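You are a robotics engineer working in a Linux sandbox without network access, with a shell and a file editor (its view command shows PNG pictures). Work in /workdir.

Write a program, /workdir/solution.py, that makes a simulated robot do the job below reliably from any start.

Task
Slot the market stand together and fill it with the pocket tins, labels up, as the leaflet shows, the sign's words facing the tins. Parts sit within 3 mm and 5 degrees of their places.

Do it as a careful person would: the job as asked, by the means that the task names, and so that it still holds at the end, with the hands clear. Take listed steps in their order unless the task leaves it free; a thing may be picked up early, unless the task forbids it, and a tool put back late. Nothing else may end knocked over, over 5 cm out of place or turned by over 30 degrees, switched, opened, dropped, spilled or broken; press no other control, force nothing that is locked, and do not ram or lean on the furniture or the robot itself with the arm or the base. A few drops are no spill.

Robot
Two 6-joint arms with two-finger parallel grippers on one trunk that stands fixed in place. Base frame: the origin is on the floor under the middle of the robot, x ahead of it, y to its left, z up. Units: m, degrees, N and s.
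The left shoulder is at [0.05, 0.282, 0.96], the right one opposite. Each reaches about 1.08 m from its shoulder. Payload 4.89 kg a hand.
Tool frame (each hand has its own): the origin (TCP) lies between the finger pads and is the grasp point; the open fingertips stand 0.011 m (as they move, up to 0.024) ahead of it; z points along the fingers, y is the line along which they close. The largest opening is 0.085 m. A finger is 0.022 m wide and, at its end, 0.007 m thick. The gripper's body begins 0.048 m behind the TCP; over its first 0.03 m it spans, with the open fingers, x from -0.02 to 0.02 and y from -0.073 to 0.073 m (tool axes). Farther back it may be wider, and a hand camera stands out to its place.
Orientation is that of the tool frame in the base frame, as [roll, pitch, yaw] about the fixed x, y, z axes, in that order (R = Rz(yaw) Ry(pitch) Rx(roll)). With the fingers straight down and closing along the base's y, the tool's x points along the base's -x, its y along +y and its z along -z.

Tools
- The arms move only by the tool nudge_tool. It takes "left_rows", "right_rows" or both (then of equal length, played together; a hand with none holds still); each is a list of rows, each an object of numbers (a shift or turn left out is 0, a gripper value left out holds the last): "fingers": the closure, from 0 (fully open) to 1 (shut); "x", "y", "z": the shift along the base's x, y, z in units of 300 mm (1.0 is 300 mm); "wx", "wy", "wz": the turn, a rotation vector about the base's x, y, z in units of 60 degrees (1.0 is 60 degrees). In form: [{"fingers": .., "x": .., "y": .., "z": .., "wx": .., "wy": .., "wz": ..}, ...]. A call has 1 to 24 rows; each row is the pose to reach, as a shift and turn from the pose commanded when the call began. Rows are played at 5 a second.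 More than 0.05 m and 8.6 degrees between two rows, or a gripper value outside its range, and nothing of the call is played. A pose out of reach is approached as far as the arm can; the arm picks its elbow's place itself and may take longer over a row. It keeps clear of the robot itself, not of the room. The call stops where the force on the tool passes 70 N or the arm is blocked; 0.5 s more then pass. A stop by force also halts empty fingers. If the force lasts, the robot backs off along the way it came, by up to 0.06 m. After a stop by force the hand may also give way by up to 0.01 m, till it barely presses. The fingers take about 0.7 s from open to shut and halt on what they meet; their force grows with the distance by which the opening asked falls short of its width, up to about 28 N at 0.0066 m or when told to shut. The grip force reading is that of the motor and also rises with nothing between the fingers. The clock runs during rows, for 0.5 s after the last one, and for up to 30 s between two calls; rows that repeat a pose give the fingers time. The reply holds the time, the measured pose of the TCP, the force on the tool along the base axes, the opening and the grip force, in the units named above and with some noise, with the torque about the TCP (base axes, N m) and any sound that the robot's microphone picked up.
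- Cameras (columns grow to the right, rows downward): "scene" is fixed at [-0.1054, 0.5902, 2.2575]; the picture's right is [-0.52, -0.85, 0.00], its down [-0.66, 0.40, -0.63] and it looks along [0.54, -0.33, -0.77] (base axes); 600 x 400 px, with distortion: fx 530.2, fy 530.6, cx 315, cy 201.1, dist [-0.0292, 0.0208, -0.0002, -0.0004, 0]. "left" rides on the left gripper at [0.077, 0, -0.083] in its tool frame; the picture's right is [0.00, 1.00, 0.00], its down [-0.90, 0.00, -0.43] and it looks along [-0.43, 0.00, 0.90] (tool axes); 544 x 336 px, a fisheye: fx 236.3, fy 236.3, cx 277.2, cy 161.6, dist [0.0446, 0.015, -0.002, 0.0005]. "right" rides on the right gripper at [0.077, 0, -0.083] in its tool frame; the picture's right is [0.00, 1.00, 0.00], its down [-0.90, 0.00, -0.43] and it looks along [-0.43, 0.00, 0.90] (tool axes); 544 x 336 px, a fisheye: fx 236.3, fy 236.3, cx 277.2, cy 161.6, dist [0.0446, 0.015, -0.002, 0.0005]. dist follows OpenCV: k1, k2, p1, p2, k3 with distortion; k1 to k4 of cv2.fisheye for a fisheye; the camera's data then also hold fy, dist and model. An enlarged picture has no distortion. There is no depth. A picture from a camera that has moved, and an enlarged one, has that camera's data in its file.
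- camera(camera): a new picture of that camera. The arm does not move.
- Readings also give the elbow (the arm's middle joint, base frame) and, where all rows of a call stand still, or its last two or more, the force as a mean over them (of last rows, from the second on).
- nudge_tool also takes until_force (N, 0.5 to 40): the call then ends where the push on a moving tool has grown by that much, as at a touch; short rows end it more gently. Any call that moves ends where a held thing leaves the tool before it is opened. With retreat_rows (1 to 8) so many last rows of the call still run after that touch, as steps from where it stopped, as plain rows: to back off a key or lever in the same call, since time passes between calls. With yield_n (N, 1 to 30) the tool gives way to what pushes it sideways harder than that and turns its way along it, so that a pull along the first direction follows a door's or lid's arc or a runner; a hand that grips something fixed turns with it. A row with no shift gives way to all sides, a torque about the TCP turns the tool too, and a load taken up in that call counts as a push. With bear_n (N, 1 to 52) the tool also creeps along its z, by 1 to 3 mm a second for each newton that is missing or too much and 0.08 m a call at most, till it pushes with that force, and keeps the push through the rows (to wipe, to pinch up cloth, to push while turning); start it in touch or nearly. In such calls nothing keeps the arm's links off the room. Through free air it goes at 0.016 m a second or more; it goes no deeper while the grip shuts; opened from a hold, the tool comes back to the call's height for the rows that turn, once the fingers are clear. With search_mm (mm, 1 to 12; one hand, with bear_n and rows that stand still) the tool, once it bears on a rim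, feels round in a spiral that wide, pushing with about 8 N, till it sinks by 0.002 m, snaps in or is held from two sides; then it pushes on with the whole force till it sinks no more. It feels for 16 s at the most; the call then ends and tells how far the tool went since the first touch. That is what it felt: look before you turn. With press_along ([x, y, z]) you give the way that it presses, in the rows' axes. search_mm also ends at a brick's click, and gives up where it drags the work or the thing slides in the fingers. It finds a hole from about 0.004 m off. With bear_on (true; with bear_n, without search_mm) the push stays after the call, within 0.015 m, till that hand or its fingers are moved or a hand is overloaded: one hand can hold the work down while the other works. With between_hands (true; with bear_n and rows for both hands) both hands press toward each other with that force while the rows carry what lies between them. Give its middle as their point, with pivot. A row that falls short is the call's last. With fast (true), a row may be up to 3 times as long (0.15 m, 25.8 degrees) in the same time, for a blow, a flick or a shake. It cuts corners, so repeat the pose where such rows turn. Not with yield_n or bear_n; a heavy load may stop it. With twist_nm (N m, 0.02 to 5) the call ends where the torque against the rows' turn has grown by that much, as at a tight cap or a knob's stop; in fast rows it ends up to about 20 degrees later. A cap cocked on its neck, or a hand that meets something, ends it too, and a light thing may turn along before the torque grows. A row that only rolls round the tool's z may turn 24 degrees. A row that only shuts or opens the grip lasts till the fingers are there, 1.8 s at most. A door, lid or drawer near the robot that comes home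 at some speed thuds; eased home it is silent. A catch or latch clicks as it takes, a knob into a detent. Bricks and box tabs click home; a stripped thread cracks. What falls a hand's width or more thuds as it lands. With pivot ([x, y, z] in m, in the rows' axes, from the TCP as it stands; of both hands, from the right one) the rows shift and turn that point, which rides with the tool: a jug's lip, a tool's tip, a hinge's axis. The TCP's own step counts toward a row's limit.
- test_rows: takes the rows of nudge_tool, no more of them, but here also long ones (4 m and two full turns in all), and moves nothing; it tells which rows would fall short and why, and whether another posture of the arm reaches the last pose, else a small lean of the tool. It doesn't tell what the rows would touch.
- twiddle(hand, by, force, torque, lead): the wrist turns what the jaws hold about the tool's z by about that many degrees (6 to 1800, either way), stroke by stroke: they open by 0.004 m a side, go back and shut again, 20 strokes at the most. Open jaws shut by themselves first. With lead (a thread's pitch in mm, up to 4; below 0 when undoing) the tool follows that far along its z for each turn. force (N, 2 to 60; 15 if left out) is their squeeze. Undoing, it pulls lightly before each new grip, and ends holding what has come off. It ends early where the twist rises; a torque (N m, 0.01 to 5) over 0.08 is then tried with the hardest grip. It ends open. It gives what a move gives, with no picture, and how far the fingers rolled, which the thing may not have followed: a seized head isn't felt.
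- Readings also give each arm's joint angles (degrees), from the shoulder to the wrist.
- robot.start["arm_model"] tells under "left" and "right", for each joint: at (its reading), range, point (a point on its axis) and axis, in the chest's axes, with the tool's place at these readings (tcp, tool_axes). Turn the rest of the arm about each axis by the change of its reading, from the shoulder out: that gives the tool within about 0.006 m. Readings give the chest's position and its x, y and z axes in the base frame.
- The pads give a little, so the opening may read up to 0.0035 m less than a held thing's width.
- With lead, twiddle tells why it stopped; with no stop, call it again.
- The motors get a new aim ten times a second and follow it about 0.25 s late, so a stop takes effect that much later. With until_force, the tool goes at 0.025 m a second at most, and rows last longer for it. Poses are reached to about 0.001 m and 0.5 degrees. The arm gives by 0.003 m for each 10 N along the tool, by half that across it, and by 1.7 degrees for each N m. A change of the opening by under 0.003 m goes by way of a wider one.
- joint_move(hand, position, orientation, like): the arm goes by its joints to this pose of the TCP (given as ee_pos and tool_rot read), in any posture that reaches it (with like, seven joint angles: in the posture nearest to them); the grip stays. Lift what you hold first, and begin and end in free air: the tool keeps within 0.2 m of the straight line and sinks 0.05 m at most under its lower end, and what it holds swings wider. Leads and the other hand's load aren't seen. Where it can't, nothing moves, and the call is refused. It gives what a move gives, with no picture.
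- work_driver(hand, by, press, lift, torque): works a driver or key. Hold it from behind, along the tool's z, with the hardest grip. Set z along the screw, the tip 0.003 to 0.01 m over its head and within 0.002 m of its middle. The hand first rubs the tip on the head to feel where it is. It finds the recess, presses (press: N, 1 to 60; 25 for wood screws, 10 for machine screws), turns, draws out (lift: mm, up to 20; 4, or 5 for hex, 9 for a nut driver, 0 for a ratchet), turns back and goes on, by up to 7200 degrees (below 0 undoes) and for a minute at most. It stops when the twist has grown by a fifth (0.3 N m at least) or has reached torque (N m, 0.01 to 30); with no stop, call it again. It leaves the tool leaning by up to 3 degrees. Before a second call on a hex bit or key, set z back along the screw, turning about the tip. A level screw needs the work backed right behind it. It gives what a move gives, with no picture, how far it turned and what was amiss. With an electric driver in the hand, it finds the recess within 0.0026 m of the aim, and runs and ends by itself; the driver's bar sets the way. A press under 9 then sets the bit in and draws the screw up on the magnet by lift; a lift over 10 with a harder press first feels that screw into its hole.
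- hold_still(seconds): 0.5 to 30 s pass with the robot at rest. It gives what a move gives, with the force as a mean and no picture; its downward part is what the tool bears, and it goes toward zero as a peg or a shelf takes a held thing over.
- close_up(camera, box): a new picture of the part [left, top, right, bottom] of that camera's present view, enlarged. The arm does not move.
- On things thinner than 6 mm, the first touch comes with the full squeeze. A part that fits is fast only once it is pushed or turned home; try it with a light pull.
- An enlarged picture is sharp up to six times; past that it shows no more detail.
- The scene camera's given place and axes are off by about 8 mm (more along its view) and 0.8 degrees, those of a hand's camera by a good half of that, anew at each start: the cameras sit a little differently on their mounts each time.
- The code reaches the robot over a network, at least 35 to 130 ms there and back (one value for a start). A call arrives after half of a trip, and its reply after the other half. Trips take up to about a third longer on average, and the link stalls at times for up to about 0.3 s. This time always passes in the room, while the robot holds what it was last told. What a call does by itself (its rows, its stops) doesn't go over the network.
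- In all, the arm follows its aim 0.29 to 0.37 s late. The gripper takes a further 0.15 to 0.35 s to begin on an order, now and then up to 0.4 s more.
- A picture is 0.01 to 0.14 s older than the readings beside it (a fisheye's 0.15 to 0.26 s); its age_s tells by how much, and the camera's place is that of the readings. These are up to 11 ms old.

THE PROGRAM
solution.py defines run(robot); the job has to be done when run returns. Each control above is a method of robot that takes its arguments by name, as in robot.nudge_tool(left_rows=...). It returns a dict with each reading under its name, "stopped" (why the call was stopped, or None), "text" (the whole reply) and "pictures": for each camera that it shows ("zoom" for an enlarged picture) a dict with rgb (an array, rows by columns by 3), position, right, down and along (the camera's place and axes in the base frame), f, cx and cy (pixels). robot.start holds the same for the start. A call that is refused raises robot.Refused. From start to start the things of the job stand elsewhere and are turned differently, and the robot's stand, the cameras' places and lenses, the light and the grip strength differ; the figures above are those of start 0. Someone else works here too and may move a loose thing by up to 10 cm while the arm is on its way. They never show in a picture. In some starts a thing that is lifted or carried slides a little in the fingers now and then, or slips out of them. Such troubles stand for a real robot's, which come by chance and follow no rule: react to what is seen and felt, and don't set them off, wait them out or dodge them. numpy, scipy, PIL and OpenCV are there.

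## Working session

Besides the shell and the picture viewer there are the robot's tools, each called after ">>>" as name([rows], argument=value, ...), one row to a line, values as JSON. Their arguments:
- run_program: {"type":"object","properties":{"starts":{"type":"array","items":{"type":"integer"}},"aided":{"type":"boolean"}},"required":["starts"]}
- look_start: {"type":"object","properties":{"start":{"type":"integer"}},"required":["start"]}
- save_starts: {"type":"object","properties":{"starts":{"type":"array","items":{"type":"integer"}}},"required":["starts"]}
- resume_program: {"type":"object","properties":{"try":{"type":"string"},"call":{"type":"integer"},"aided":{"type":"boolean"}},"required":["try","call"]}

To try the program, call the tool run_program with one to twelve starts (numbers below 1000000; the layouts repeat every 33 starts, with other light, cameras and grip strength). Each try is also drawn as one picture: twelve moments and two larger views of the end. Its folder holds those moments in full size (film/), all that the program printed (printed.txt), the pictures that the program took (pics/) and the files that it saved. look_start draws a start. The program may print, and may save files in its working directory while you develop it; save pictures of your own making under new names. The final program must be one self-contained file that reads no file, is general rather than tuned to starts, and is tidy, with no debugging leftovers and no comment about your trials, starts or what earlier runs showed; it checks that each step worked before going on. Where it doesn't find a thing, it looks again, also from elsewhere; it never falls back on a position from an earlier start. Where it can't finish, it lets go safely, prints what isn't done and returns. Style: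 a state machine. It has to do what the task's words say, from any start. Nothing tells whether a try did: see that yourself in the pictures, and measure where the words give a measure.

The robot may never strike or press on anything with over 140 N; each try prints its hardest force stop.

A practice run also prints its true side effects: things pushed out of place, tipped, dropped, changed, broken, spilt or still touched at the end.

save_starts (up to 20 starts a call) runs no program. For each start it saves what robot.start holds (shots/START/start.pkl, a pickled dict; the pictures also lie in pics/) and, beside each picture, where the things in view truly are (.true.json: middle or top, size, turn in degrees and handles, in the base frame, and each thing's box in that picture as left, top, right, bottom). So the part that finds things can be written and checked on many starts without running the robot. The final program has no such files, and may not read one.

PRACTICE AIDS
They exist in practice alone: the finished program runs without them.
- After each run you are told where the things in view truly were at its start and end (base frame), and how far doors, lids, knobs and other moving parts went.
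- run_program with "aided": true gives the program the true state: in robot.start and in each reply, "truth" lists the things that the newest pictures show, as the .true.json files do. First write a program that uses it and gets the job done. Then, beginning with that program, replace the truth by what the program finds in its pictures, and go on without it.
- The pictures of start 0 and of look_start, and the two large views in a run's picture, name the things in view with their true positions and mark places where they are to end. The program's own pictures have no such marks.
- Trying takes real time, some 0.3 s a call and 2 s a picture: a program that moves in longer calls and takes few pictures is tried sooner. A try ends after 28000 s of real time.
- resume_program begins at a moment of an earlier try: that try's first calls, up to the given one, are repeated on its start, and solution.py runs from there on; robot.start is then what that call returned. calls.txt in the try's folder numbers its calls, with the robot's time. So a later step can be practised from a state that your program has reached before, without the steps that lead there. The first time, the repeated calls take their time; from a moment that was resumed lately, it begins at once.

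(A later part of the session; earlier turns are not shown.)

```bash
cd /workdir && cat src/d_world.py
```

```text
# ---------------------------------------------------------------- what stands on the desk

ROOM = [Solid(boxes_mm((-240, 560, -610, 620, -60, -22))),  # the desk
        Solid(boxes_mm((-900, 560, -700, -605, -60, 900))),  # the wall beside it
        Solid(boxes_mm((-900, 560, 582, 900, -60, 142), (-900, 560, 700, 900, 142, 260),
                       (-220, 120, 700, 1000, 142, 540)))]  # the counter on its other side, and what stands on it
BEHIND_PLINTH = Solid(boxes_mm((195, 560, -300, 250, -22, 40), (210, 560, -300, 250, -22, 270)))
UNSEEN = Solid(boxes_mm((-240, 200, -610, 620, -22, 140)))
LOW_THINGS = Solid(boxes_mm((-240, 340, -610, 620, -22, 8)))
RACK = boxes_mm((-78, -52, -14, 14, 0, 13), (52, 78, -14, 14, 0, 13))
FIXTURES = {  # what a part comes on, in the part's frame
    SIDE: (RACK, boxes_mm((-140, 132, -71, 211, -9, 0))),
    SIGN: (RACK, boxes_mm((-136, 136, -19, 263, -9, 0))),
    SHELF: (boxes_mm((-64, -51, -45, 45, -8, 0), (51, 64, -45, 45, -8, 0)),)}
SPOTS = [(-0.03, -0.40), (-0.03, -0.20), (-0.10, 0.03), (0.0, 0.28)]
MORE_SPOTS = [(0.04, -0.25), (-0.14, -0.25), (-0.14, -0.48), (0.08, -0.48), (-0.14, 0.0), (0.05, 0.0),
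              (-0.12, 0.22), (0.08, 0.22), (0.0, 0.42)]
SPINS = {SIDE: (0,), SHELF: (0, 180), SIGN: (0,), TIN: range(0, 360, 15)}  # turns that leave a thing the same
REST_Z = {SIDE: MAT_Z, SHELF: MAT_Z + 8 * MM, SIGN: MAT_Z}
FALLEN_ROLLS = {SIDE: range(-90, 91, 30), SIGN: range(-90, 91, 30), SHELF: (0, 180, -25, 25), TIN: range(0, 181, 45)}


class Thing:
    def __init__(self, shape, pose, colour=None):
        self.shape, self.pose, self.colour, self.place = shape, pose, colour, None
        self.first_pose, self.astray = pose, False  # astray: it was lost and found again, and may lie anyhow
        self.failed = []  # the tool's poses of grasps that came to nothing

    @property
    def solid(self):
        return Solid(self.shape.boxes, self.pose)

    @property
    def middle(self):
        return carry(self.pose, self.shape.middle)

    def outline(self, margin=0.0):
        return carry(self.pose, corners_of(self.shape.boxes, margin))


class Place:
    """Where a thing belongs: on the plinth, or on what fills the places below it."""

    headroom = 3 * MM  # how much too high a thing may be seen that sits here

    def __init__(self, name, shape, spot, depth, below=(), colour=None):
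        self.name, self.shape, self.spot, self.depth = name, shape, spot, depth
        self.below, self.colour, self.thing, self.tries = below, colour, None, 0

    @property
    def rise(self):
        """How much too high a thing lies that has not gone in."""
        return self.depth

    def home(self):
        points = [carry(place.thing.pose, self.spot) for place in self.below]
        if self.shape is TIN:
            return shift(*points[0])
        x, y, _ = points[1] - points[0]
        return shift(*np.mean(points, axis=0)) @ turn("z", np.degrees(np.arctan2(y, x)))

    def holds(self, pose):
        """Whether a thing at this pose sits here."""
        home = self.home()
        x, y, z = carry(pose, self.shape.middle) - carry(home, self.shape.middle)
        angle = min(gap_between(pose, home @ turn("z", spin))[1] for spin in SPINS[self.shape])
        straight = tilt_of(pose) < 4.5 if self.shape.round else angle < 2.5
        return np.hypot(x, y) < 4.5 * MM and -5 * MM < z < self.headroom and straight

    def cradles(self, pose):
        """Whether a thing at this pose has only to be slid home."""
        return False

    def fill(self, thing):
        thing.pose, thing.place, self.thing = self.home(), self, thing

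    def empty(self):
        self.thing.place, self.thing = None, None


class Groove(Place):
    """A side's place in the plinth."""

    headroom = 5 * MM

    def __init__(self, name, y, ground):
        super().__init__(f"{name} side", SIDE, (GROOVE_X, y, -GROOVE_DEPTH), GROOVE_DEPTH, [ground])

    def home(self):
        return self.below[0].thing.pose @ shift(*self.spot)


class Forks(Place):
    """The sign's place: the slots in the sides' posts. Its own notches then drop over the slots' floors."""

    rise = NOTCH

    def __init__(self, sides):
        super().__init__("sign", SIGN, (FORK_X, 0, SIGN_SEAT), FORK_TOP - SIGN_SEAT, sides)

    def notches(self, pose):
        """How far the notches of a sign at this pose are from where they belong: along it, across it and up."""
        points = np.array([(-GROOVE_Y, 0, 0), (GROOVE_Y, 0, 0)])
        return carry(inverse(self.home()) @ pose, points) - points

    def cradles(self, pose):
        return (np.abs(self.notches(pose)) < (12 * MM, 7 * MM, NOTCH + 4 * MM)).all()


class Rest(Place):
    """A spot at which a thing is set down for the time being."""

    def __init__(self, shape, pose):
        super().__init__("rest", shape, pose, 13 * MM if shape in (SIDE, SIGN) else 2 * MM)

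    def home(self):
        return self.spot


def places_on(plinth):
    """The places in the leaflet's order."""
    ground = Place("plinth", PLINTH, None, 0)
    ground.thing = plinth
    sides = [Groove("left", GROOVE_Y, ground), Groove("right", -GROOVE_Y, ground)]
    shelves = [Place(f"{name} shelf", SHELF, (x, 0, z), TAB_HEIGHT, sides)
               for name, (x, z) in zip(("lowest", "middle", "top"), TABS)]
    tins = [Place(f"{colour} tin {number}", TIN, (x, 0, POCKET_FLOOR), 11 * MM - POCKET_FLOOR, [shelf], colour)
            for colour, shelf in zip(ROW_COLOURS, shelves) for number, x in enumerate(POCKETS, 1)]
    return sides + shelves + tins + [Forks(sides)]


def salve_of(r, g, b):
    return "lavender" if b > g else "comfrey" if g > r else "calendula"


def label_of(pose, view, solids=()):
    """Which salve the label at this pose stands for; None if no printed label is seen there."""
    x, y = np.mgrid[-16:17:1.0, -16:17:1.0].reshape(2, -1)
    points = carry(pose, np.c_[x, y, np.full_like(x, 19)][np.hypot(x, y) < 16.5] * MM)
    points = points[view.shows(points, solids)]
    if len(points) < 300:
        return None
    colours = view.colours(points)
    r, g, b = np.median(colours, axis=0)
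    darkest = colours[:, np.argmin((r, g, b))]
    white = np.percentile(darkest, 96) - np.median(darkest)
    lettering = np.percentile(darkest - median_filter(darkest, 13), 90)
    log("label", pose[:3, 3] * 1e3, (r, g, b), "printed %.2f %.3f" % (white / max(r, g, b), lettering / max(r, g, b)), level=2)  #dev
    return salve_of(r, g, b) if white > 0.2 * max(r, g, b) and lettering > 0.04 * max(r, g, b) else None


def could_be(colour, pose, view, solids=()):
    """Whether the colours at this pose are those of such a tin: its label, its band, or its bare bottom."""
    sight = unit(carry(inverse(pose), view.camera[:3, 3]) - TIN.middle)
    if sight[2] > 0.5:
        return label_of(pose, view, solids) == colour
    around = np.arctan2(sight[1], sight[0]) + np.linspace(-0.8, 0.8, 15)
    radius, z = (12 * MM, 0) if sight[2] < -0.6 else (19.6 * MM, 5 * MM)
    points = carry(pose, np.c_[radius * np.cos(around), radius * np.sin(around), np.full_like(around, z)])
    rgb = np.median(view.colours(points), axis=0)
    vivid = np.ptp(rgb) / (rgb.max() + 1)
    log("tin colours", rgb, "%.2f" % sight[2], level=2)  #dev
    return vivid < 0.2 if sight[2] < -0.6 else vivid > 0.2 and salve_of(*rgb) == colour


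def faced(pose, view, solids=()):
    """The sign's pose, turned round if need be so that its lettered, green-bordered face is where it is seen."""
    x, z = np.mgrid[-110:111:2.0, 16:61:2.0].reshape(2, -1)
    eye = carry(inverse(pose), view.camera[:3, 3])
    points = carry(pose, np.c_[x, np.full_like(x, np.copysign(3, eye[1])), z] * MM)
    points = points[view.shows(points, solids)]
    if len(points) < 600 or abs(eye[1]) < 0.2 * np.linalg.norm(eye):
        return pose
    r, g, _ = view.colours(points).T
    log("sign face", np.sign(eye[1]), "%.2f" % np.mean(g > r), len(points))  #dev
    return pose if (np.mean(g > r) > 0.1) == (eye[1] < 0) else pose @ turn("z", 180)


class Desk:
    """The things that have been seen, and the fixtures that hold them."""

    def __init__(self):
        self.plinth = Thing(PLINTH, np.eye(4))
        self.anchor = self.plinth.pose  # where the plinth is; an arm at work may see it a little beside that
        self.things, self.lost, self.fixtures, self.leaflet = [], [], [], BEHIND_PLINTH
        self.places, self.surveyed = places_on(self.plinth), False

    def solids(self, *without):
        return [thing.solid for thing in [self.plinth, *self.things] if thing not in without]

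    @property
    def stand(self):
        return [self.plinth] + [thing for thing in self.things if thing.place]

    def loose(self, shape, colour=None):
        return [t for t in self.things if t.shape is shape and not t.place and colour in (None, t.colour)]

    def lacks(self, shape, colour=None):
        """Whether fewer such things are known than there are places for them."""
        return (sum((thing.shape, thing.colour) == (shape, colour) for thing in self.things)
                < sum((place.shape, place.colour) == (shape, colour) for place in self.places))

    def missing(self):
        return {place.shape for place in self.places if self.lacks(place.shape, place.colour)}

    def move_stand(self, pose):
        """The plinth is at this pose, and what is on it has gone along."""
        self.plinth.pose = shift(*pose[:2, 3]) @ turn("z", heading_of(pose))
        for place in self.places:
            if place.thing:
                place.thing.pose = place.home()

    def is_free(self, shape, pose, *without):
        """Whether a thing could be at this pose without being inside a known one."""
        shrink = 7 * MM if shape.round else 3 * MM
        reach = np.ptp(shape.skin, axis=0) / 2
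        core = shape.middle + np.maximum(1 - shrink / reach, 0) * (shape.skin - shape.middle)
        apart = 0 if self.surveyed or shape.round else 8 * MM  # the parts come in racks, with room between them
        return clearance(carry(pose, core), [self.leaflet, *self.solids(*without)]) > apart

    def add(self, thing):
        if not self.surveyed:
            self.fixtures += [Solid(boxes, thing.pose) for boxes in FIXTURES.get(thing.shape, ())]
        for lost in self.lost:
            if (lost.shape, lost.colour) == (thing.shape, thing.colour):
                thing.first_pose, thing.failed, thing.astray = lost.first_pose, lost.failed, True
                self.lost.remove(lost)
                break
        self.things.append(thing)

    def lose(self, thing):
        self.things.remove(thing)
        if self.lacks(thing.shape, thing.colour):
            self.lost.append(thing)

    def ghosts(self):
        """Where lost parts may still stand: as last seen, or straight below."""
        return [Solid(grown(thing.shape.boxes, 8 * MM), shift(z=-drop) @ thing.pose)
                for thing in self.lost if thing.shape is not TIN
                for drop in (0, thing.outline()[:, 2].min() - MAT_Z)]

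    def notice_leaflet(self, view):
        """Tells whether a view shows the leaflet, and notes the room that it takes."""
        turns = [turn("z", heading) @ EASEL for heading in range(-24, 25, 2)]
        guesses = scan(LEAFLET, turns, [view], (0.13, -0.2), (0.32, 0.2), 4 * MM, 5)
        fit = best_fit(LEAFLET, guesses, [view], (5, 5, 2, 1, 1, 1), 5 * MM, self.solids())
        log("leaflet", fit and (ps(fit.pose), "%.2f" % fit.support, fit.count))  #dev
        if not fit or not fit.good(0.6, 60):
            return False
        self.leaflet = Solid(grown(LEAFLET.boxes, 6 * MM), fit.pose)
        return True

    def refind(self, thing, view):
        """The best fit of a thing near where it was last seen."""
        guesses = [thing.pose]
        sigma, reach = ((6, 6, 6, 5, 5, 5), 8 * MM) if thing.astray else ((5, 5, 3, 1, 1, 3), 4 * MM)
        if thing.shape is TIN:
            sigma, reach, at = (5, 5, 8, 15, 15, 0), 4 * MM, thing.pose[:2, 3]
            posture = thing.pose if tilt_of(thing.pose) > 30 else np.eye(4)
            for height in (thing.pose[2, 3] - 0.006, thing.pose[2, 3] + 0.006):
                guesses += scan(TIN, [placed(posture, height * UP)], [view], at - 0.014, at + 0.014, 2 * MM, 1)
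        return best_fit(thing.shape, guesses, [view], sigma, reach, self.solids(thing))

    def check_neighbours(self, thing, view):
        """Make sure of the tins that lie beside a thing, where the fingers have to go."""
        for tin in self.loose(TIN):
            if tin is not thing and clearance(carry(tin.pose, TIN.skin), [thing.solid], 0.05) < 0.05:
                fit = self.refind(tin, view)
                log("neighbour", ps(inverse(tin.pose) @ fit.pose), "%.2f" % fit.support, fit.count, level=2)  #dev
                if fit.good(0.7, 35) and could_be(tin.colour, fit.pose, view):
                    tin.pose = fit.pose
        self.notice(TIN, view, thing.middle, 0.1)

    def fallen_guesses(self, lost, view, spot):
        shape, (x, y, _) = lost.shape, lost.pose[:3, 0]
        step, rise, count = (2.5 * MM, 0.035, 12) if shape.round else (5 * MM, 0.022, 4)
        low, high = np.maximum(spot[:2] - 0.16, (-0.25, -0.61)), np.minimum(spot[:2] + 0.16, (0.34, 0.6))
        near = [thing for thing in self.things if np.linalg.norm((thing.middle - spot)[:2]) < 0.2]
        top = max((thing.outline()[:, 2].max() for thing in near if thing.shape is not SIDE), default=0)
        heights = np.arange(DESK_Z + 6 * MM, max(min(top + 0.012, lost.middle[2]), 0.01), rise)
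        for roll, height in itertools.product(FALLEN_ROLLS[shape], heights):
            headings = range(0, 360, 20 if roll % 180 else 360)
            if not shape.round:
                headings = np.degrees(np.arctan2(y, x)) + np.arange(-60, 61, 4)
            turns = [shape.resting(turn("xz", [roll, heading]), height) for heading in headings]
            yield from scan(shape, turns, [view], low, high, step, count)

    def notice_fallen(self, lost, view, spot):
        """Add a lost thing if a view shows it near a spot, lying in whatever way and on whatever."""
        shape, solids = lost.shape, self.solids()
        pushed = () if shape.round else self.loose(TIN)  # a falling part may have knocked them aside
        sigma, reach = ((15, 15, 15, 12, 12, 0), 4 * MM) if shape.round else ((15, 15, 15, 12, 12, 12), 10 * MM)

        def plausible(pose):
            eye = view.camera[:3, 3]
            sight = unit(carry(pose, shape.middle) - eye)
            rounds = [thing.middle for thing in self.things if thing.shape.round]
            if tilt_of(pose) > 60:  # an empty pocket looks like a tin's bottom
                shelves = [thing for thing in self.things if thing.shape is SHELF]
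                rounds += [carry(shelf.pose, (x, 0, POCKET_FLOOR)) for shelf in shelves for x in POCKETS]
            twin = any(np.linalg.norm(np.cross(middle - eye, sight)) < 0.016 for middle in rounds)
            sunk = carry(pose, shape.skin)[:, 2].min() < DESK_Z - 0.012
            return not sunk and not (twin and shape.round) and self.is_free(shape, pose, *pushed)

        def ranked(guesses):
            fits = [fit_pose(shape, guess, [view], sigma, reach, solids) for guess in guesses]
            return sorted((fit for fit in fits if plausible(fit.pose)), key=lambda fit: -fit.merit)

        def convincing(fit):
            if shape is TIN:
                return fit.good(0.66, 40) and could_be(lost.colour, fit.pose, view, solids)
            return fit.good(0.7, 90)

        leans = [shift(*shape.middle) @ turn(axis, degrees) @ shift(*-shape.middle)
                 for axis, degrees in zip("xxxyy", (0, -10, 10, -10, 10))]
        rough = ranked(self.fallen_guesses(lost, view, spot))[:8]
        for fit in ranked(fit.pose @ lean for fit in rough for lean in leans):
            log("fallen?", shape.name, ps(fit.pose), "%.2f" % fit.support, fit.count, level=2)  #dev
            if convincing(fit):
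                log("found fallen", shape.name, ps(fit.pose), "%.2f" % fit.support, fit.count)  #dev
                self.add(Thing(shape, fit.pose, lost.colour))
                break

    def tin_guesses(self, view, low, high):
        """Where upright tins may be: on the desk, on a mat or, once work has begun, on the stand."""
        guesses = scan(TIN, [shift(z=DESK_Z), shift(z=MAT_Z)], [view], low, high, 2.5 * MM, 24)
        for base in self.stand if self.surveyed else ():
            outline = base.outline(0.01)[:, :2]
            if base.shape in (PLINTH, SHELF) and (outline.min(0) < high).all() and (outline.max(0) > low).all():
                top = base.outline()[:, 2].max()
                turns = [shift(z=top), shift(z=top - 5 * MM)]
                guesses += scan(TIN, turns, [view], outline.min(0), outline.max(0), 2.5 * MM, 6)
        return guesses

    def notice(self, shape, view, spot, radius):
        """Add the things of this shape that a view shows near a spot."""
        front, rear = (-0.24, 0.34) if shape is TIN else (-0.21, 0.2)
        low, high = np.maximum(spot[:2] - radius, (front, -0.6)), np.minimum(spot[:2] + radius, (rear, 0.6))
        if shape is TIN:
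            guesses = self.tin_guesses(view, low, high)
            sigma, proof = (5, 5, 4, 8, 8, 0), (0.62, 30)
        else:
            headings = range(-180, 180, 3) if self.surveyed else range(-12, 13, 3)
            turns = [shift(z=REST_Z[shape]) @ turn("z", heading) for heading in headings]
            guesses = scan(shape, turns, [view], low, high, 4 * MM, 8)
            sigma, proof = (5, 5, 3, 0.5, 0.3, 3), (0.68, 100)
        for _ in range(2):  # a part that is found may explain why less is seen of the one behind it
            fits = [fit_pose(shape, guess, [view], sigma, 4 * MM, self.solids()) for guess in guesses
                    if self.is_free(shape, guess)]
            known = len(self.things)
            for fit in sorted(fits, key=lambda fit: -fit.count):
                log("candidate", shape.name, ps(fit.pose), "%.2f" % fit.support, fit.count, level=2)  #dev
                if not fit.good(*proof) or not self.is_free(shape, fit.pose):
                    continue
                colour = label_of(fit.pose, view, self.solids()) if shape is TIN else None
                if colour or shape is not TIN:
                    self.add(Thing(shape, fit.pose, colour))
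                    log("found", shape.name, colour or "", ps(fit.pose), "%.2f" % fit.support, fit.count)  #dev
            if len(self.things) == known or shape is TIN:
                break
```

```bash
cd /workdir && cat src/e_plan.py
```

```text
# ---------------------------------------------------------------- choosing a grasp

LIFT = 0.04
HOVER = 0.022  # how high over its place's mouth a thing is brought
PLAY = {SIDE: 0.018, SHELF: 0.012, SIGN: 0.02, TIN: 0.016}  # how much wider than the thing the hand opens
RELEASE_PLAY = 0.007
LEAN_COST = 2.0
LEANS = {SIDE: (0,), SHELF: (0, 2, 4, 6), SIGN: (0, 2, 4, 6, 7, 8, 9, 10, 12, 14), TIN: (0,)}


def back(tool, distance):
    return tool @ shift(z=-distance)


def standoff(shape, grip):
    """How far the hand has to draw back along its fingers to be clear of the thing."""
    x, _, z = carry(inverse(grip), shape.skin).T
    return max(0.05, 0.04 - z[np.abs(x) < 0.022].min())


def open_width(shape, grip):
    return min(shape.width(grip) + PLAY[shape], FULL_OPENING)


def pinch(x, heading, tilt, width, height):
    """A grip from above on something that lies flat, with the fingertips' lowest corner at a height (all in mm)."""
    z = height + 11 * np.sin(np.radians(abs(tilt)))
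    return shift(x * MM, 0, z * MM) @ hand_pose(heading, tilt) @ shift(z=-fingertip(width * MM))


def fallen_options(shape):
    """Ways to pick up a thing that has fallen over, from which it has to be passed to the other hand."""
    for heading, tilt, face in itertools.product((0, 180), (0, -12, 12, -25, 25), (1, -1)):
        cost, over = 0.3 * abs(tilt), turn("x", -90 * face)
        if shape is SIDE:
            yield cost, shift(0, -face * 4.5 * MM, 38.5 * MM) @ over @ pinch(-13, heading, tilt, 77, 1.2)
        elif shape is SIGN:
            for x in (0, -20, 20, -40, 40):
                yield cost + 0.1 * abs(x), shift(0, -face * 3 * MM, 31 * MM) @ over @ pinch(x, heading, tilt, 62, 1)
        elif shape is SHELF and face > 0 and heading == 0:
            for x in (-30, 30, -15, 15, 0):
                yield cost, shift(z=11 * MM) @ turn("x", 180) @ pinch(x, 0, tilt, 52, 1.5)
        elif shape is TIN and face > 0:
            yield cost, shift(0, -20 * MM, 9.5 * MM) @ over @ pinch(0, heading, tilt, 19, 14)
            if heading == 0:
                yield cost, shift(z=19 * MM) @ turn("x", 180) @ pinch(0, 0, tilt, 40, 6)


def grip_options(shape):
    """Ways to hold a thing: what each costs, and the tool's pose in the thing's frame."""
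    tip = fingertip(np.ptp(shape.spans[1]))
    for heading, tilt in itertools.product((0, 180), range(-65, 66, 5)):
        hand, sine, cosine = hand_pose(heading, tilt), abs(np.sin(np.radians(tilt))), np.cos(np.radians(tilt))
        if shape is TIN and heading == 0 and abs(tilt) <= 45:
            edge = np.clip(0.2 * tilt, -6, 6) * MM
            for cost, height in ((0, 7 * MM), (3, 11 * MM)):
                height += (11 * MM - abs(edge)) * sine
                yield cost + 0.1 * abs(tilt - 10), shift(z=height) @ hand @ shift(-edge, 0, -tip)
        elif shape is SIDE and abs(tilt) <= 45:
            for x, z in itertools.product((25, 45), (58, 64, 70, 82)):
                yield 0.1 * abs(tilt - 15) + 0.25 * (z - 58) + 0.5 * (x - 25), shift(x * MM, 0, z * MM) @ hand
        elif shape is SHELF and heading == 0 and abs(tilt) <= 55:
            for x in (0, -15, 15, -30, 30):
                yield 0.1 * (abs(tilt) + abs(x)), shift(x * MM, 0, tip * cosine + 11 * MM * sine - 4 * MM) @ hand
                if abs(tilt) <= 25:  # for a shelf that has no room under it
                    yield 8 + 0.1 * (abs(tilt) + abs(x)), pinch(x, 0, tilt, 52, 1.5)
        elif shape is SIGN:
            for x, z in itertools.product(range(-100, 101, 20), (30, 38, 46, 52, 58)):
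                yield 0.06 * (abs(tilt) + abs(x)) + 0.2 * (z - 30), shift(x * MM, 0, z * MM) @ hand


@functools.lru_cache(maxsize=None)
def grips(shape, options=grip_options):
    """The grips in which only the pads touch the thing, cheapest first."""
    clear = [(cost, grip) for cost, grip in options(shape) if clearance(
        carry(grip, bare_hand(min(shape.width(grip) + 0.012, FULL_OPENING))), [Solid(shape.boxes)]) > 3 * MM]
    return sorted(clear, key=lambda option: option[0])


def centred(shape, grip, pad_offset):
    """A grip once the fingers have shut: they centre the thing, and close along one of its axes."""
    if shape.round and shape.closing_axis(grip) != 2:
        grip = turn("z", -heading_of(grip)) @ grip
    axis = shape.closing_axis(grip)
    line, closing = np.eye(3)[axis], grip[:3, 1] * np.sign(grip[axis, 1])
    position = grip[:3, 3] + line * (shape.spans[axis].mean() - grip[axis, 3])
    return placed(twist(np.r_[0, 0, 0, np.cross(closing, line)]) @ grip, position) @ shift(y=-pad_offset)


def find_in_hand(shape, grip, views, solids, pads_known):
    """The fit of a held thing, which may have slid or swivelled between the pads; the holder's view comes first."""
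    tool, sigma = views[0].tool, (3, 0.5, 3, 0.3, 4, 0.3)
    tools = [tool @ shift(y=y * MM) for y in ((0,) if pads_known else range(-3, 4))]
    fit = best_fit(shape, [at @ inverse(grip) for at in tools], views, sigma, 1.2 * MM, solids)
    if fit.support > 0.78:
        return fit
    drop, fits = 0.01 + 0.3 * np.ptp(shape.skin[:, 2]), []
    for at, swivels in itertools.product(tools[1::2] or tools, np.arange(-32.5, 33, 2.5).reshape(9, 3)):
        turns = [at @ turn("y", swivel) @ inverse(grip) for swivel in swivels]
        for guess in scan(shape, turns, views[-1:], (-0.01, -drop), (0.01, 0.008), 1.5 * MM, 2, fit.pose[:3, [0, 2]].T):
            guess = fit_pose(shape, guess, views[-1:], sigma, 2.5 * MM, solids).pose
            fits.append(fit_pose(shape, guess, views, sigma, 1.2 * MM, solids))
    other = max(fits, key=lambda fit: fit.merit, default=fit)
    return other if other.support > fit.support + 0.1 and other.count > fit.count else fit


def leaning(place, lean):
    """A place's pose, tipped toward the robot about the line at which the thing enters."""
    home = place.home()
    pivot = home[:3, 3] + (place.depth - 5 * MM if place.shape is SIGN else 5 * MM) * UP
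    return shift(*pivot) @ turn("y", -lean) @ shift(*-pivot) @ home


def strain(arm, poses, opening, solids, margin=0.8 * MM):
    """What it costs the arm to pass these poses, the first being the one at work; infinite if it can't."""
    if any(arm.posture(pose, 150)[0] < SPARE_REACH + 2 * MM for pose in poses):
        return np.inf
    rooms = []
    for pose in poses:
        rooms.append(arm.room(pose, bare_hand(opening), solids))
        if rooms[-1][1] < margin:
            return np.inf
    spares, frees = np.array(rooms).T
    twisted = abs(wrap(heading_of(poses[0]) - arm.bearing(poses[0][:3, 3])))
    tight = max(0, 0.006 - frees[1:].min()) + max(0, 0.8 * MM - frees[0])
    return 120 * max(0, 0.04 - spares.min()) + 1500 * tight + 30 * (0.03 - frees[-1]) + 0.01 * twisted


def best_pick(arm, thing, grip, solids):
    """The cost and the tool's pose of the best way to take a thing with this grip."""
    options, clear = [], standoff(thing.shape, grip)
    for spin in SPINS[thing.shape]:
        tool = thing.pose @ turn("z", spin) @ grip
        poses = [tool, back(tool, 0.008), back(tool, 0.025), back(tool, clear), shift(z=LIFT) @ tool]
        gaps = [gap_between(tool, failed) for failed in thing.failed]
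        repeats = sum(distance < 0.015 and angle < 20 for distance, angle in gaps)
        options.append((8 * repeats + strain(arm, poses, open_width(thing.shape, grip), solids), tool))
    return min(options, key=lambda option: option[0])


def best_put(arm, place, grip, solids, margin=0.8 * MM):
    """The cost and the thing's pose of the best way to fill a place with this grip."""
    best, clear = (np.inf, place.home()), standoff(place.shape, grip)
    for lean, spin in itertools.product(LEANS[place.shape], SPINS[place.shape]):
        if LEAN_COST * lean < best[0]:
            seat = leaning(place, lean) @ turn("z", spin)
            tool = seat @ grip
            poses = [tool, back(tool, 0.008), seat @ shift(z=place.depth + HOVER) @ grip, back(tool, clear)]
            cost = LEAN_COST * lean + strain(arm, poses, place.shape.width(grip) + RELEASE_PLAY, solids, margin)
            best = min(best, (cost, seat), key=lambda option: option[0])
    return best


def plan_grasp(arm, thing, place, solids, limit=np.inf):
    """The cost and the tool's pose of the best grasp for bringing a thing to a place, if any costs under the limit."""
    best = None
    for cost, grip in grips(thing.shape):
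        if cost < limit:
            more, tool = best_pick(arm, thing, grip, solids)
            cost += more
        if cost < limit:
            cost += best_put(arm, place, grip, solids)[0]
        if cost < limit:
            limit, best = cost, tool
    return limit, best


def takes(taker, place, held, solids):
    """The grips, with their costs, that keep clear of the hand that holds the thing and can put it in its place."""
    shape = place.shape
    hand = [Solid(hand_boxes(open_width(shape, held)), back(held, way)) for way in (0, 0.025)]
    for cost, grip in grips(shape):
        bulk = bare_hand(open_width(shape, grip))
        free = [take for take in (turn("z", spin) @ grip for spin in SPINS[shape])
                if all(clearance(carry(back(take, way), bulk), hand) > 6 * MM for way in (0, 0.025, 0.05))]
        more = best_put(taker, place, grip, solids)[0] if free else np.inf
        yield from ((cost + more, take) for take in free[::max(1, len(free) // 2)] if more < np.inf)


def meetings(giver, taker, place, held, solids):
    """Ways to pass a thing to the hand that will place it, best first: cost, the thing's pose and the taker's grip."""
    shape, options = place.shape, []
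    choice = [(cost, take, back(take, standoff(shape, take)))
              for cost, take in itertools.islice(takes(taker, place, held, solids), 10)]
    leans = [(0, 0), *itertools.product(range(0, 360, 30), (25, 50, 75, 95))]
    for lean, roll, x, z in itertools.product(leans, range(0, 360, 30), (0.72, 0.6), (0.2, 0.28)):
        tool = inverse(giver.desk) @ placed(hand_pose(*lean) @ turn("z", roll), (x, 0, giver.desk[2, 3] + z))
        pose = tool @ inverse(held)
        for cost, take, waiting in choice if giver.posture(tool, 150)[0] > 0.02 else ():
            if all(taker.posture(pose @ grip, 150)[0] > 0.02 for grip in (take, waiting)):
                rising = 2 + tool[2, 2] + (pose @ take)[2, 2]
                exposed = 0.5 + z - x  # low over the desk is safest
                options.append((cost + 20 * exposed + 4 * rising, pose, take, waiting))
    for cost, pose, take, waiting in sorted(options, key=lambda option: option[0]):
        links = Solid(cubes(giver.posture(pose @ held)[1], LINK_RADIUS + 0.02))
        hand, bulk = Solid(hand_boxes(FULL_OPENING), pose @ held), bare_hand(FULL_OPENING)
        if (giver.room(pose @ held, loaded_hand(shape, held), solids)[1] > 0.025
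                and all(taker.room(pose @ grip, bulk, [*solids, links, giver.berth])[1] > 0.015
                        and clearance(taker.posture(pose @ grip)[1], [hand], 0.1) > LINK_RADIUS + 0.02
                        for grip in (take, waiting))):
            yield cost, pose, take


def plan_rescue(giver, taker, thing, place, solids):
    """The cost and the tool's pose of the best grasp on a fallen thing from which it can be passed on."""
    picks = [(cost + more, tool, grip) for cost, grip in grips(thing.shape, fallen_options)
             for more, tool in [best_pick(giver, thing, grip, solids)] if more < np.inf]
    for cost, tool, grip in sorted(picks, key=lambda pick: pick[0])[:6]:
        for more, _, _ in meetings(giver, taker, place, grip, solids):
            return cost + more, tool
    return np.inf, None


def best_push(arm, sign, end, solids):
    """The cost and the tool's pose of the best way to touch an end of the sign with the edge of the shut fingers."""
    options = []
    for inward, lean, tilt in itertools.product((1, -1), range(-45, 46, 15), (20, 0)):
        hand = turn("x", lean) @ hand_pose(90 + 90 * end * inward, inward * tilt)
        tool = sign.pose @ shift(end * 114 * MM, 0, 42 * MM) @ hand @ shift(inward * 11 * MM, 0, -fingertip(0))
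        pushed, beside = (shift(*end * way * sign.pose[:3, 0]) @ tool for way in (-0.012, 0.012))
        cost = strain(arm, [shift(z=-8 * MM) @ pushed, beside, back(beside, 0.05)], 0, solids)
        options.append((cost + 0.03 * abs(lean) - 0.1 * tilt, tool))
    return min(options, key=lambda option: option[0])


def drags(arms, shelf, place, solids):
    """Ways to pull a shelf into the open with shut fingers in a pocket: the arm, the tool's pose and the shift."""
    ways = [shelf.pose[:3, :2] @ (x, y) for x, y in itertools.product((0, -0.03, 0.03), (-0.02, 0.02, -0.04, 0.04, 0))]
    for way in sorted(filter(np.any, ways), key=np.linalg.norm):
        moved = Thing(SHELF, shift(*way) @ shelf.pose)
        if clearance(carry(shift(z=2 * MM) @ moved.pose, SHELF.skin), solids) < 0:
            continue
        if all(plan_grasp(arm, moved, place, solids)[1] is None for arm in arms):
            continue
        way = way + 0.01 * unit(way)  # the fingers first cross the pocket
        for tilt, heading, arm in itertools.product((0, 15, 30), range(0, 360, 45), arms):
            tool = shelf.pose @ pinch(0, heading, tilt, 0, POCKET_FLOOR / MM + 1)
            if strain(arm, [tool, shift(*way) @ tool, back(tool, 0.05)], 0, solids, 3 * MM) < np.inf:
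                yield arm, tool, way


def next_aim(misses, slack):
    """The sideways offset at which a thing most likely goes in, given those at which it did not."""
    cell = 0.2 * MM
    grid = np.stack(np.meshgrid(*[np.arange(-15, 16) * cell] * 2, indexing="ij"), -1)
    belief = (1 + np.sum((grid / (0.7 * MM + 0.6 * np.array(slack))) ** 2, 2)) ** -3.0
    for miss in misses:
        belief *= 1 - 0.8 * np.exp(-np.sum(((grid - miss) / slack) ** 4, 2))
    spread = np.hypot(0.6 * np.array(slack), 0.3 * MM) / cell
    chance = cv2.GaussianBlur(belief, (0, 0), spread[1], sigmaY=spread[0], borderType=cv2.BORDER_CONSTANT)
    return grid[np.unravel_index(chance.argmax(), chance.shape)]
```

```bash
cd /workdir && sed -n 1,360p src/f_job.py
```

```text
# ---------------------------------------------------------------- the job

SLACK = {SIDE: (0.7 * MM, 2 * MM), SHELF: (2 * MM, 2 * MM), TIN: (1.5 * MM, 1.5 * MM), SIGN: (30 * MM, 1.2 * MM)}
CALIBRATION_VIEWS = [(-55, 0, 0.32), (0, -18, 0.3), (55, 0, 0.32), (0, 22, 0.34), (-30, 15, 0.36), (30, 15, 0.36)]
PECKS = 3  # tries to get a thing in between two looks at it
ASIDE = 3.5 * MM  # how far along from its notches the sign is first stood in the forks
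MOST_TRIES, MOST_HALTS = 10, 12


class State(enum.Enum):
    """Each state is the method of Job that bears its name; that method gives the next state.

    The states up to SURVEY come once. Each place is then filled by CHOOSE, INSPECT, APPROACH, GRASP, CARRY,
    ALIGN, SEAT, RELEASE and VERIFY; the sign also needs SLIDE. REVIEW, FINISH and REPORT end the job.
    SEARCH, DRAG, OFFER, TAKE_OVER and RECOVER are for things that were moved, slipped or fell over.
    """

    FIND_PLINTH = enum.auto()
    CALIBRATE = enum.auto()
    FIND_LEAFLET = enum.auto()
    SURVEY = enum.auto()
    CHOOSE = enum.auto()
    SEARCH = enum.auto()
    DRAG = enum.auto()
    INSPECT = enum.auto()
    APPROACH = enum.auto()
    GRASP = enum.auto()
    OFFER = enum.auto()
    TAKE_OVER = enum.auto()
    CARRY = enum.auto()
    ALIGN = enum.auto()
    SEAT = enum.auto()
    RELEASE = enum.auto()
    SLIDE = enum.auto()
    VERIFY = enum.auto()
    RECOVER = enum.auto()
    REVIEW = enum.auto()
    FINISH = enum.auto()
    REPORT = enum.auto()
    DONE = enum.auto()


class Job:
    def __init__(self, robot):
        self.robot = robot
        self.arms = [Arm(robot, name) for name in ("left", "right")]
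        self.desk = Desk()
        self.state = State.FIND_PLINTH
        self.arm = self.place = self.thing = None  # who takes what where
        self.grip = None  # the tool's pose in the thing's frame
        self.origin = self.seat_pose = None  # the thing's pose where it was taken, and relative to its place's home
        self.take = None  # the other hand's grip, where the thing has to change hands
        self.sighting = self.halted = None
        self.holding, self.misses, self.doubted, self.looks, self.halts = False, [], [], 0, 0

    def step(self):
        try:
            self.state = getattr(self, self.state.name.lower())()
        except Halted as halt:
            log("HALTED", halt)  #dev
            if self.state in (State.APPROACH, State.GRASP):
                self.thing.failed.append(self.thing.pose @ self.grip)
            self.halted, self.state = halt.arm, State.RECOVER
        except self.robot.Refused as refusal:
            print("Refused:", refusal)
            self.state = State.REPORT if self.state is State.FINISH else State.RECOVER

    # Getting about.

    def other(self, arm):
        return self.arms[1 - self.arms.index(arm)]

    def nearest_arms(self, point):
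        return sorted(self.arms, key=lambda arm: np.linalg.norm(carry(arm.desk, point) - arm.base))

    def carries(self, arm):
        return self.holding and arm is self.arm

    def bulk(self, arm, opening=FULL_OPENING):
        return loaded_hand(self.thing.shape, self.grip) if self.carries(arm) else bare_hand(opening)

    def fixed(self, *without):
        """What is in the way of either arm."""
        without += (self.thing,) if self.holding else ()
        solids = [*ROOM, self.desk.leaflet, *self.desk.fixtures, *self.desk.ghosts(), *self.desk.solids(*without)]
        return solids if self.desk.surveyed else solids + [UNSEEN]

    def obstacles(self, arm):
        other = self.other(arm)
        return self.fixed() + other.solids + ([self.thing.solid, other.berth] if self.carries(other) else [])

    def travel(self, arm, goal, opening=FULL_OPENING):
        """Go to a pose if there is a clear way; an empty hand may first have to draw back."""
        bulk, solids = self.bulk(arm, min(opening, arm.opening)), self.obstacles(arm) + [LOW_THINGS]
        corners = arm.route(arm.target, goal, bulk, solids)
        if self.carries(arm):
            if corners:
                arm.follow(corners, length=0.03)
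            return bool(corners)
        drawn_back = back(arm.target, 0.06)
        if not corners and arm.room(drawn_back, bulk, solids)[1] > arm.room(arm.target, bulk, solids)[1]:
            corners = arm.route(drawn_back, goal, bulk, solids)
            corners = corners and [drawn_back, *corners]
        if corners:
            arm.follow(corners, opening)
        return bool(corners)

    def park(self, arm):
        position = arm.base + (0.38, 0.6 * arm.offset, 0.14)
        goal = inverse(arm.desk) @ placed(hand_pose(0, 0), position)
        return gap_between(arm.pose, goal)[0] < 0.01 or self.travel(arm, goal)

    def view(self, arm, point, swing, tilt, distance, radius):
        """Look at the surroundings of a point, from a side given by swing; None if the arm can't get there."""
        if not self.carries(self.other(arm)):
            self.park(self.other(arm))
        poses = arm.vantages(point, arm.bearing(point) + swing, tilt, distance, self.bulk(arm), self.obstacles(arm))
        if not any(self.travel(arm, pose) for pose in itertools.islice(poses, 3)):
            return None
        axes = (arm.pose @ arm.eye)[:3, :2].T
        return arm.look(point + radius * np.vstack([axes, -axes]))

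    # Finding the way round the desk.

    def sight_plinth(self, arm, swing, tilt, distance, slack, depths=(0,)):
        """A view of the plinth and its pose there, if it is within slack of where it is thought to be."""
        pose = self.desk.plinth.pose
        view = self.view(arm, pose[:3, 3], swing, tilt, distance, 0.165 + slack / 2)
        if view is None:
            return None
        headings, at = np.arange(-5, 5.1, 2.5) if slack < 0.1 else np.arange(-45, 46, 3), pose[:2, 3]
        guesses = [guess for z in depths for guess in
                   scan(PLINTH, [shift(z=z) @ turn("z", heading_of(pose) + a) for a in headings], [view],
                        at - slack - 0.01, at + slack + 0.01, 4 * MM, 1)]
        fit = best_fit(PLINTH, guesses, [view], (10, 10, 20, 1, 1, 3), 5 * MM, self.desk.solids(self.desk.plinth))
        log(arm.name, "plinth", fit and (ps(fit.pose), round(fit.support, 2), fit.count))  #dev
        return (view, fit.pose) if fit and fit.good(0.6, 100) else None

    def follow_stand(self, arm, doubt=0.0):
        """Look for the plinth anew; tells whether it was moved by more than the arm's own doubt of where things are."""
        for slack, swing in itertools.product((0.12, 0.3), (0, -40, 40)):
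            sighting = self.sight_plinth(arm, swing, 0, 0.42, slack)
            if sighting:
                if np.linalg.norm((sighting[1] - self.desk.plinth.pose)[:2, 3]) < doubt:
                    break
                self.desk.move_stand(sighting[1])
                self.desk.anchor = self.desk.plinth.pose
                return True
        return False

    def find_plinth(self):
        """Spot the plinth in whole pictures, and make sure of it from close by."""
        pictures = list(self.robot.start["pictures"].values())
        for _ in range(3):
            for rough in spot_plinth(pictures):
                for arm in self.arms:
                    arm.desk = rough
                arm = self.nearest_arms(np.zeros(3))[0]
                sighting = self.sight_plinth(arm, 0, 0, 0.44, 0.072, np.arange(-0.072, 0.073, 0.012))
                if sighting:
                    for arm in self.arms:
                        arm.desk = rough @ placed(turn("z", heading_of(sighting[1])), sighting[1][:3, 3])
                    return State.CALIBRATE
            for arm in self.arms:
                self.park(arm)
            pictures = [self.robot.camera(camera=name)["pictures"][name] for name in ("scene", "left", "right")]
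        return State.FINISH

    def calibrate_arm(self, arm):
        sightings = []
        for swing, tilt, distance in 2 * CALIBRATION_VIEWS:
            sighting = self.sight_plinth(arm, swing, tilt, distance, 0.024, np.arange(-0.024, 0.025, 0.012))
            if sighting:
                sightings.append(sighting)
            elif self.follow_stand(arm, 0.03):
                sightings = []
            if len(sightings) >= 4 and arm.calibrate(sightings[-4:], self.desk.plinth.pose):
                log(arm.name, "desk", ps(arm.desk))  #dev
                return True
        return False

    def calibrate(self):
        """Let each arm that can reach the plinth look at it from several sides; the first again if they disagree."""
        near, far = self.nearest_arms(np.zeros(3))
        for arm, other in ((near, far), (far, near), (near, far)):
            if arm.calibrated or np.linalg.norm(arm.desk[:2, 3] - arm.base[:2]) > 1.03 or not self.calibrate_arm(arm):
                continue
            if not other.calibrated or (arm is far and gap_between(arm.desk, other.desk)[0] > 8 * MM):
                other.desk, other.calibrated = arm.desk, False
        return State.FIND_LEAFLET if any(arm.calibrated for arm in self.arms) else State.FINISH

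    def find_leaflet(self):
        """See where the leaflet stands; unless it is found, the hands keep out of all the room behind the plinth."""
        point = np.array([0.2, 0.0, 0.03])
        for swing, arm in itertools.product((0, -30, 30), self.nearest_arms(point)):
            view = arm.calibrated and self.view(arm, point, swing, 15, 0.46, 0.36)
            if view and self.desk.notice_leaflet(view):
                break
        return State.SURVEY

    def scout(self, spot, swing, distance=0.37):
        """Look down on a spot of the desk for the things that are missing."""
        point = np.array([*spot, MAT_Z])
        views = (self.view(arm, point, swing, -5, distance, 0.62 * distance)
                 for arm in self.nearest_arms(point) if arm.calibrated)
        view = next(filter(None, views), None)
        for shape in (SIDE, SIGN, SHELF, TIN):
            if view and shape in self.desk.missing():
                self.desk.notice(shape, view, point, 0.26 if shape is TIN else 0.16)
        return view

    def survey(self):
        """Look over the desk for the parts and the tins."""
        for spot in SPOTS[::-1] if self.arms[0].pose[0, 3] > self.arms[1].pose[0, 3] else SPOTS:
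            self.scout(spot, 0)
        for spot in MORE_SPOTS:
            if self.desk.missing() - {TIN}:
                self.scout(spot, 0)
        self.desk.surveyed = True
        return State.CHOOSE

    def search(self):
        """Look for what is missing: first where it was last seen, then all over the desk."""
        wanted = self.place.shape, self.place.colour
        if not self.desk.lacks(*wanted):  # none can be taken as it is thought to lie, so they are looked at anew
            for thing in self.desk.loose(*wanted):
                self.desk.lose(thing)
        known = len(self.desk.loose(*wanted))
        lost = next((thing for thing in self.desk.lost[::-1] if (thing.shape, thing.colour) == wanted), None)
        swings = np.roll((-50, 0, 50), -self.place.tries)
        near = [(lost.middle[:2], swing) for swing in swings] if lost else []
        for spot, swing in near + [(spot, swings[0]) for spot in SPOTS + MORE_SPOTS]:
            view = self.scout(spot, swing, 0.33 if self.place.shape is TIN else 0.38)
            if view and lost in self.desk.lost and (lost.shape is TIN or np.linalg.norm(lost.middle[:2] - spot) < 0.2):
                self.desk.notice_fallen(lost, view, np.array([*spot, MAT_Z]))
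            if len(self.desk.loose(*wanted)) > known:
                break
        return State.CHOOSE

    def lose_track(self):
        self.desk.lose(self.thing)
        return State.SEARCH if self.thing in self.desk.lost else State.CHOOSE

    # Taking a thing.

    def plan(self, arm, thing, limit=np.inf):
        """The cost and the tool's pose of the best grasp, from which the thing may have to change hands."""
        cost, tool = plan_grasp(arm, thing, self.place, self.fixed(thing), limit)
        if tool is None and tilt_of(thing.pose) > 30 and self.other(arm).calibrated:
            cost, tool = plan_rescue(arm, self.other(arm), thing, self.place, self.fixed(thing))
            cost += 20
        return cost, tool

    def choose(self):
        """Choose the thing, the arm and the grasp for the first place that is empty."""
        self.desk.move_stand(self.desk.anchor)
        self.place = next((place for place in self.desk.places if not place.thing), None)
        if self.place is None:
            return State.REVIEW
        self.place.tries += 1
        if self.place.tries > MOST_TRIES:
            return State.FINISH
        best, last_arm = np.inf, self.arm
        for thing in self.desk.loose(self.place.shape, self.place.colour):
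            if self.place.cradles(thing.pose):
                self.thing = thing
                return State.SLIDE
            for arm in self.nearest_arms(thing.middle):
                reach = np.linalg.norm((carry(arm.desk, thing.middle) - arm.base)[:2])
                extra = 0.6 * (arm is not last_arm) + 12 * max(0, reach - 0.7)
                extra += 25 * (0.6 - abs(thing.pose[1, 3])) * (thing.shape is SHELF)
                extra -= 100 * thing.astray  # it may lie in the way of the others
                if arm.calibrated:
                    cost, tool = self.plan(arm, thing, best - extra)
                    if tool is not None and cost + extra < best:
                        best, self.arm, self.thing, self.grip = cost + extra, arm, thing, inverse(thing.pose) @ tool
        log(self.place.name, "cost %.1f" % best, best < np.inf and (self.arm.name, ps(self.thing.pose), ps(self.grip)))  #dev
        if best < np.inf:
            return State.INSPECT
        return State.DRAG if self.place.shape is SHELF else State.SEARCH

    def drag(self):
        """Pull a shelf into the open that lies too close to something else to be grasped."""
        arms = [arm for arm in self.arms if arm.calibrated]
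        for shelf in self.desk.loose(SHELF):
            for arm, tool, way in drags(arms, shelf, self.place, self.fixed(shelf)) if tilt_of(shelf.pose) < 20 else ():
                self.arm, self.thing = arm, shelf
                self.park(self.other(arm))
                if self.travel(arm, back(tool, 0.05), 0):
                    arm.feel(shift(z=-4 * MM) @ tool, 2.5, 0.003)
                    log("drag", arm.name, way * 1e3, ps(inverse(shelf.pose) @ arm.pose), arm.force)  #dev
                    arm.creep(shift(z=MM) @ arm.pose)
                    arm.feel(shift(*way) @ arm.target, 5, 0.004)
                    arm.follow([back(arm.target, 0.05)], length=0.015)
                    return self.lose_track()
        return State.SEARCH

    def inspect(self):
        """Look at the thing from one side, and settle on the grasp."""
        arm, thing = self.arm, self.thing
        facing = wrap(heading_of(thing.pose @ self.grip) - arm.bearing(thing.middle))
        swing = facing - np.copysign(45, facing)
        small = thing.shape is TIN
        view = self.view(arm, thing.middle, swing, 10, 0.19 if small else 0.28, 0.08 if small else 0.14)
        fit = view and self.desk.refind(thing, view)
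        log("inspect", fit and (ps(fit.pose), round(fit.support, 2), fit.count))  #dev
        if not fit or not fit.good() or (small and not could_be(thing.colour, fit.pose, view)):
            return self.lose_track()
        thing.pose = faced(fit.pose, view, self.desk.solids(thing)) if thing.shape is SIGN else fit.pose
        self.sighting = view
        if self.place.holds(thing.pose):
            self.place.fill(thing)
            return State.CHOOSE
        self.desk.check_neighbours(thing, view)
        _, tool = self.plan(arm, thing)
        if tool is None:
            return State.CHOOSE
        self.grip = inverse(thing.pose) @ tool
        return State.APPROACH

    def approach(self):
        """Bring the open hand close, and see that the thing is still there."""
        arm, thing = self.arm, self.thing
        waiting = back(thing.pose @ self.grip, standoff(thing.shape, self.grip))
        if not self.travel(arm, waiting, open_width(thing.shape, self.grip)):
            thing.failed.append(thing.pose @ self.grip)
            return State.CHOOSE
        view = arm.look(thing.outline(0.01))
        sigma, reach = ((3, 3, 3, 3, 3, 3), 5 * MM) if thing.astray else ((3, 3, 3, 1, 1, 2), 2 * MM)
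        if thing.shape is TIN:
            sigma, reach = (3, 3, 3, 6, 6, 0), 2 * MM
        solids = self.desk.solids(thing)
        fit = fit_pose(thing.shape, thing.pose, [self.sighting, view], sigma, reach, solids)
        log("approach", ps(fit.pose), np.round(fit.shares, 2) * 100, fit.count, ps(self.grip))  #dev
        if not fit.good():
            close_only = fit_pose(thing.shape, fit.pose, [view], np.array(sigma) / 3, 1.5 * MM, solids)
            if not close_only.good(0.7):
                return self.lose_track()
        thing.pose = fit.pose
        return State.GRASP

    def grasps_it(self):
        return abs(self.arm.opening - self.thing.shape.width(self.grip)) < 3.5 * MM

    def close_on(self, arm, pose, grip):
        """Feel the way to a grip on the thing at this pose, and shut; gives the grip that the hand then has, if any."""
        shape, pad_offset = self.thing.shape, arm.pad_offset or 0
        tool = pose @ grip @ shift(y=-pad_offset)
        arm.settle(back(tool, 0.03))
        stopped = arm.feel(tool, 6, 0.004)
        log("grasp", stopped, ps(inverse(tool) @ arm.pose), arm.force)  #dev
        miss = gap_between(arm.pose, tool)[0]
        if not stopped and miss > SETTLED:
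            arm.settle(tool)
        if not stopped or miss < 3 * MM:
            arm.set_fingers(0)
            log("closed", arm.opening * 1e3, arm.read("grip_force"), arm.force)  #dev
            if abs(arm.opening - shape.width(grip)) < 3.5 * MM:
                return centred(shape, inverse(pose) @ arm.pose, pad_offset)
        self.withdraw(arm, grip, PLAY[shape])
```

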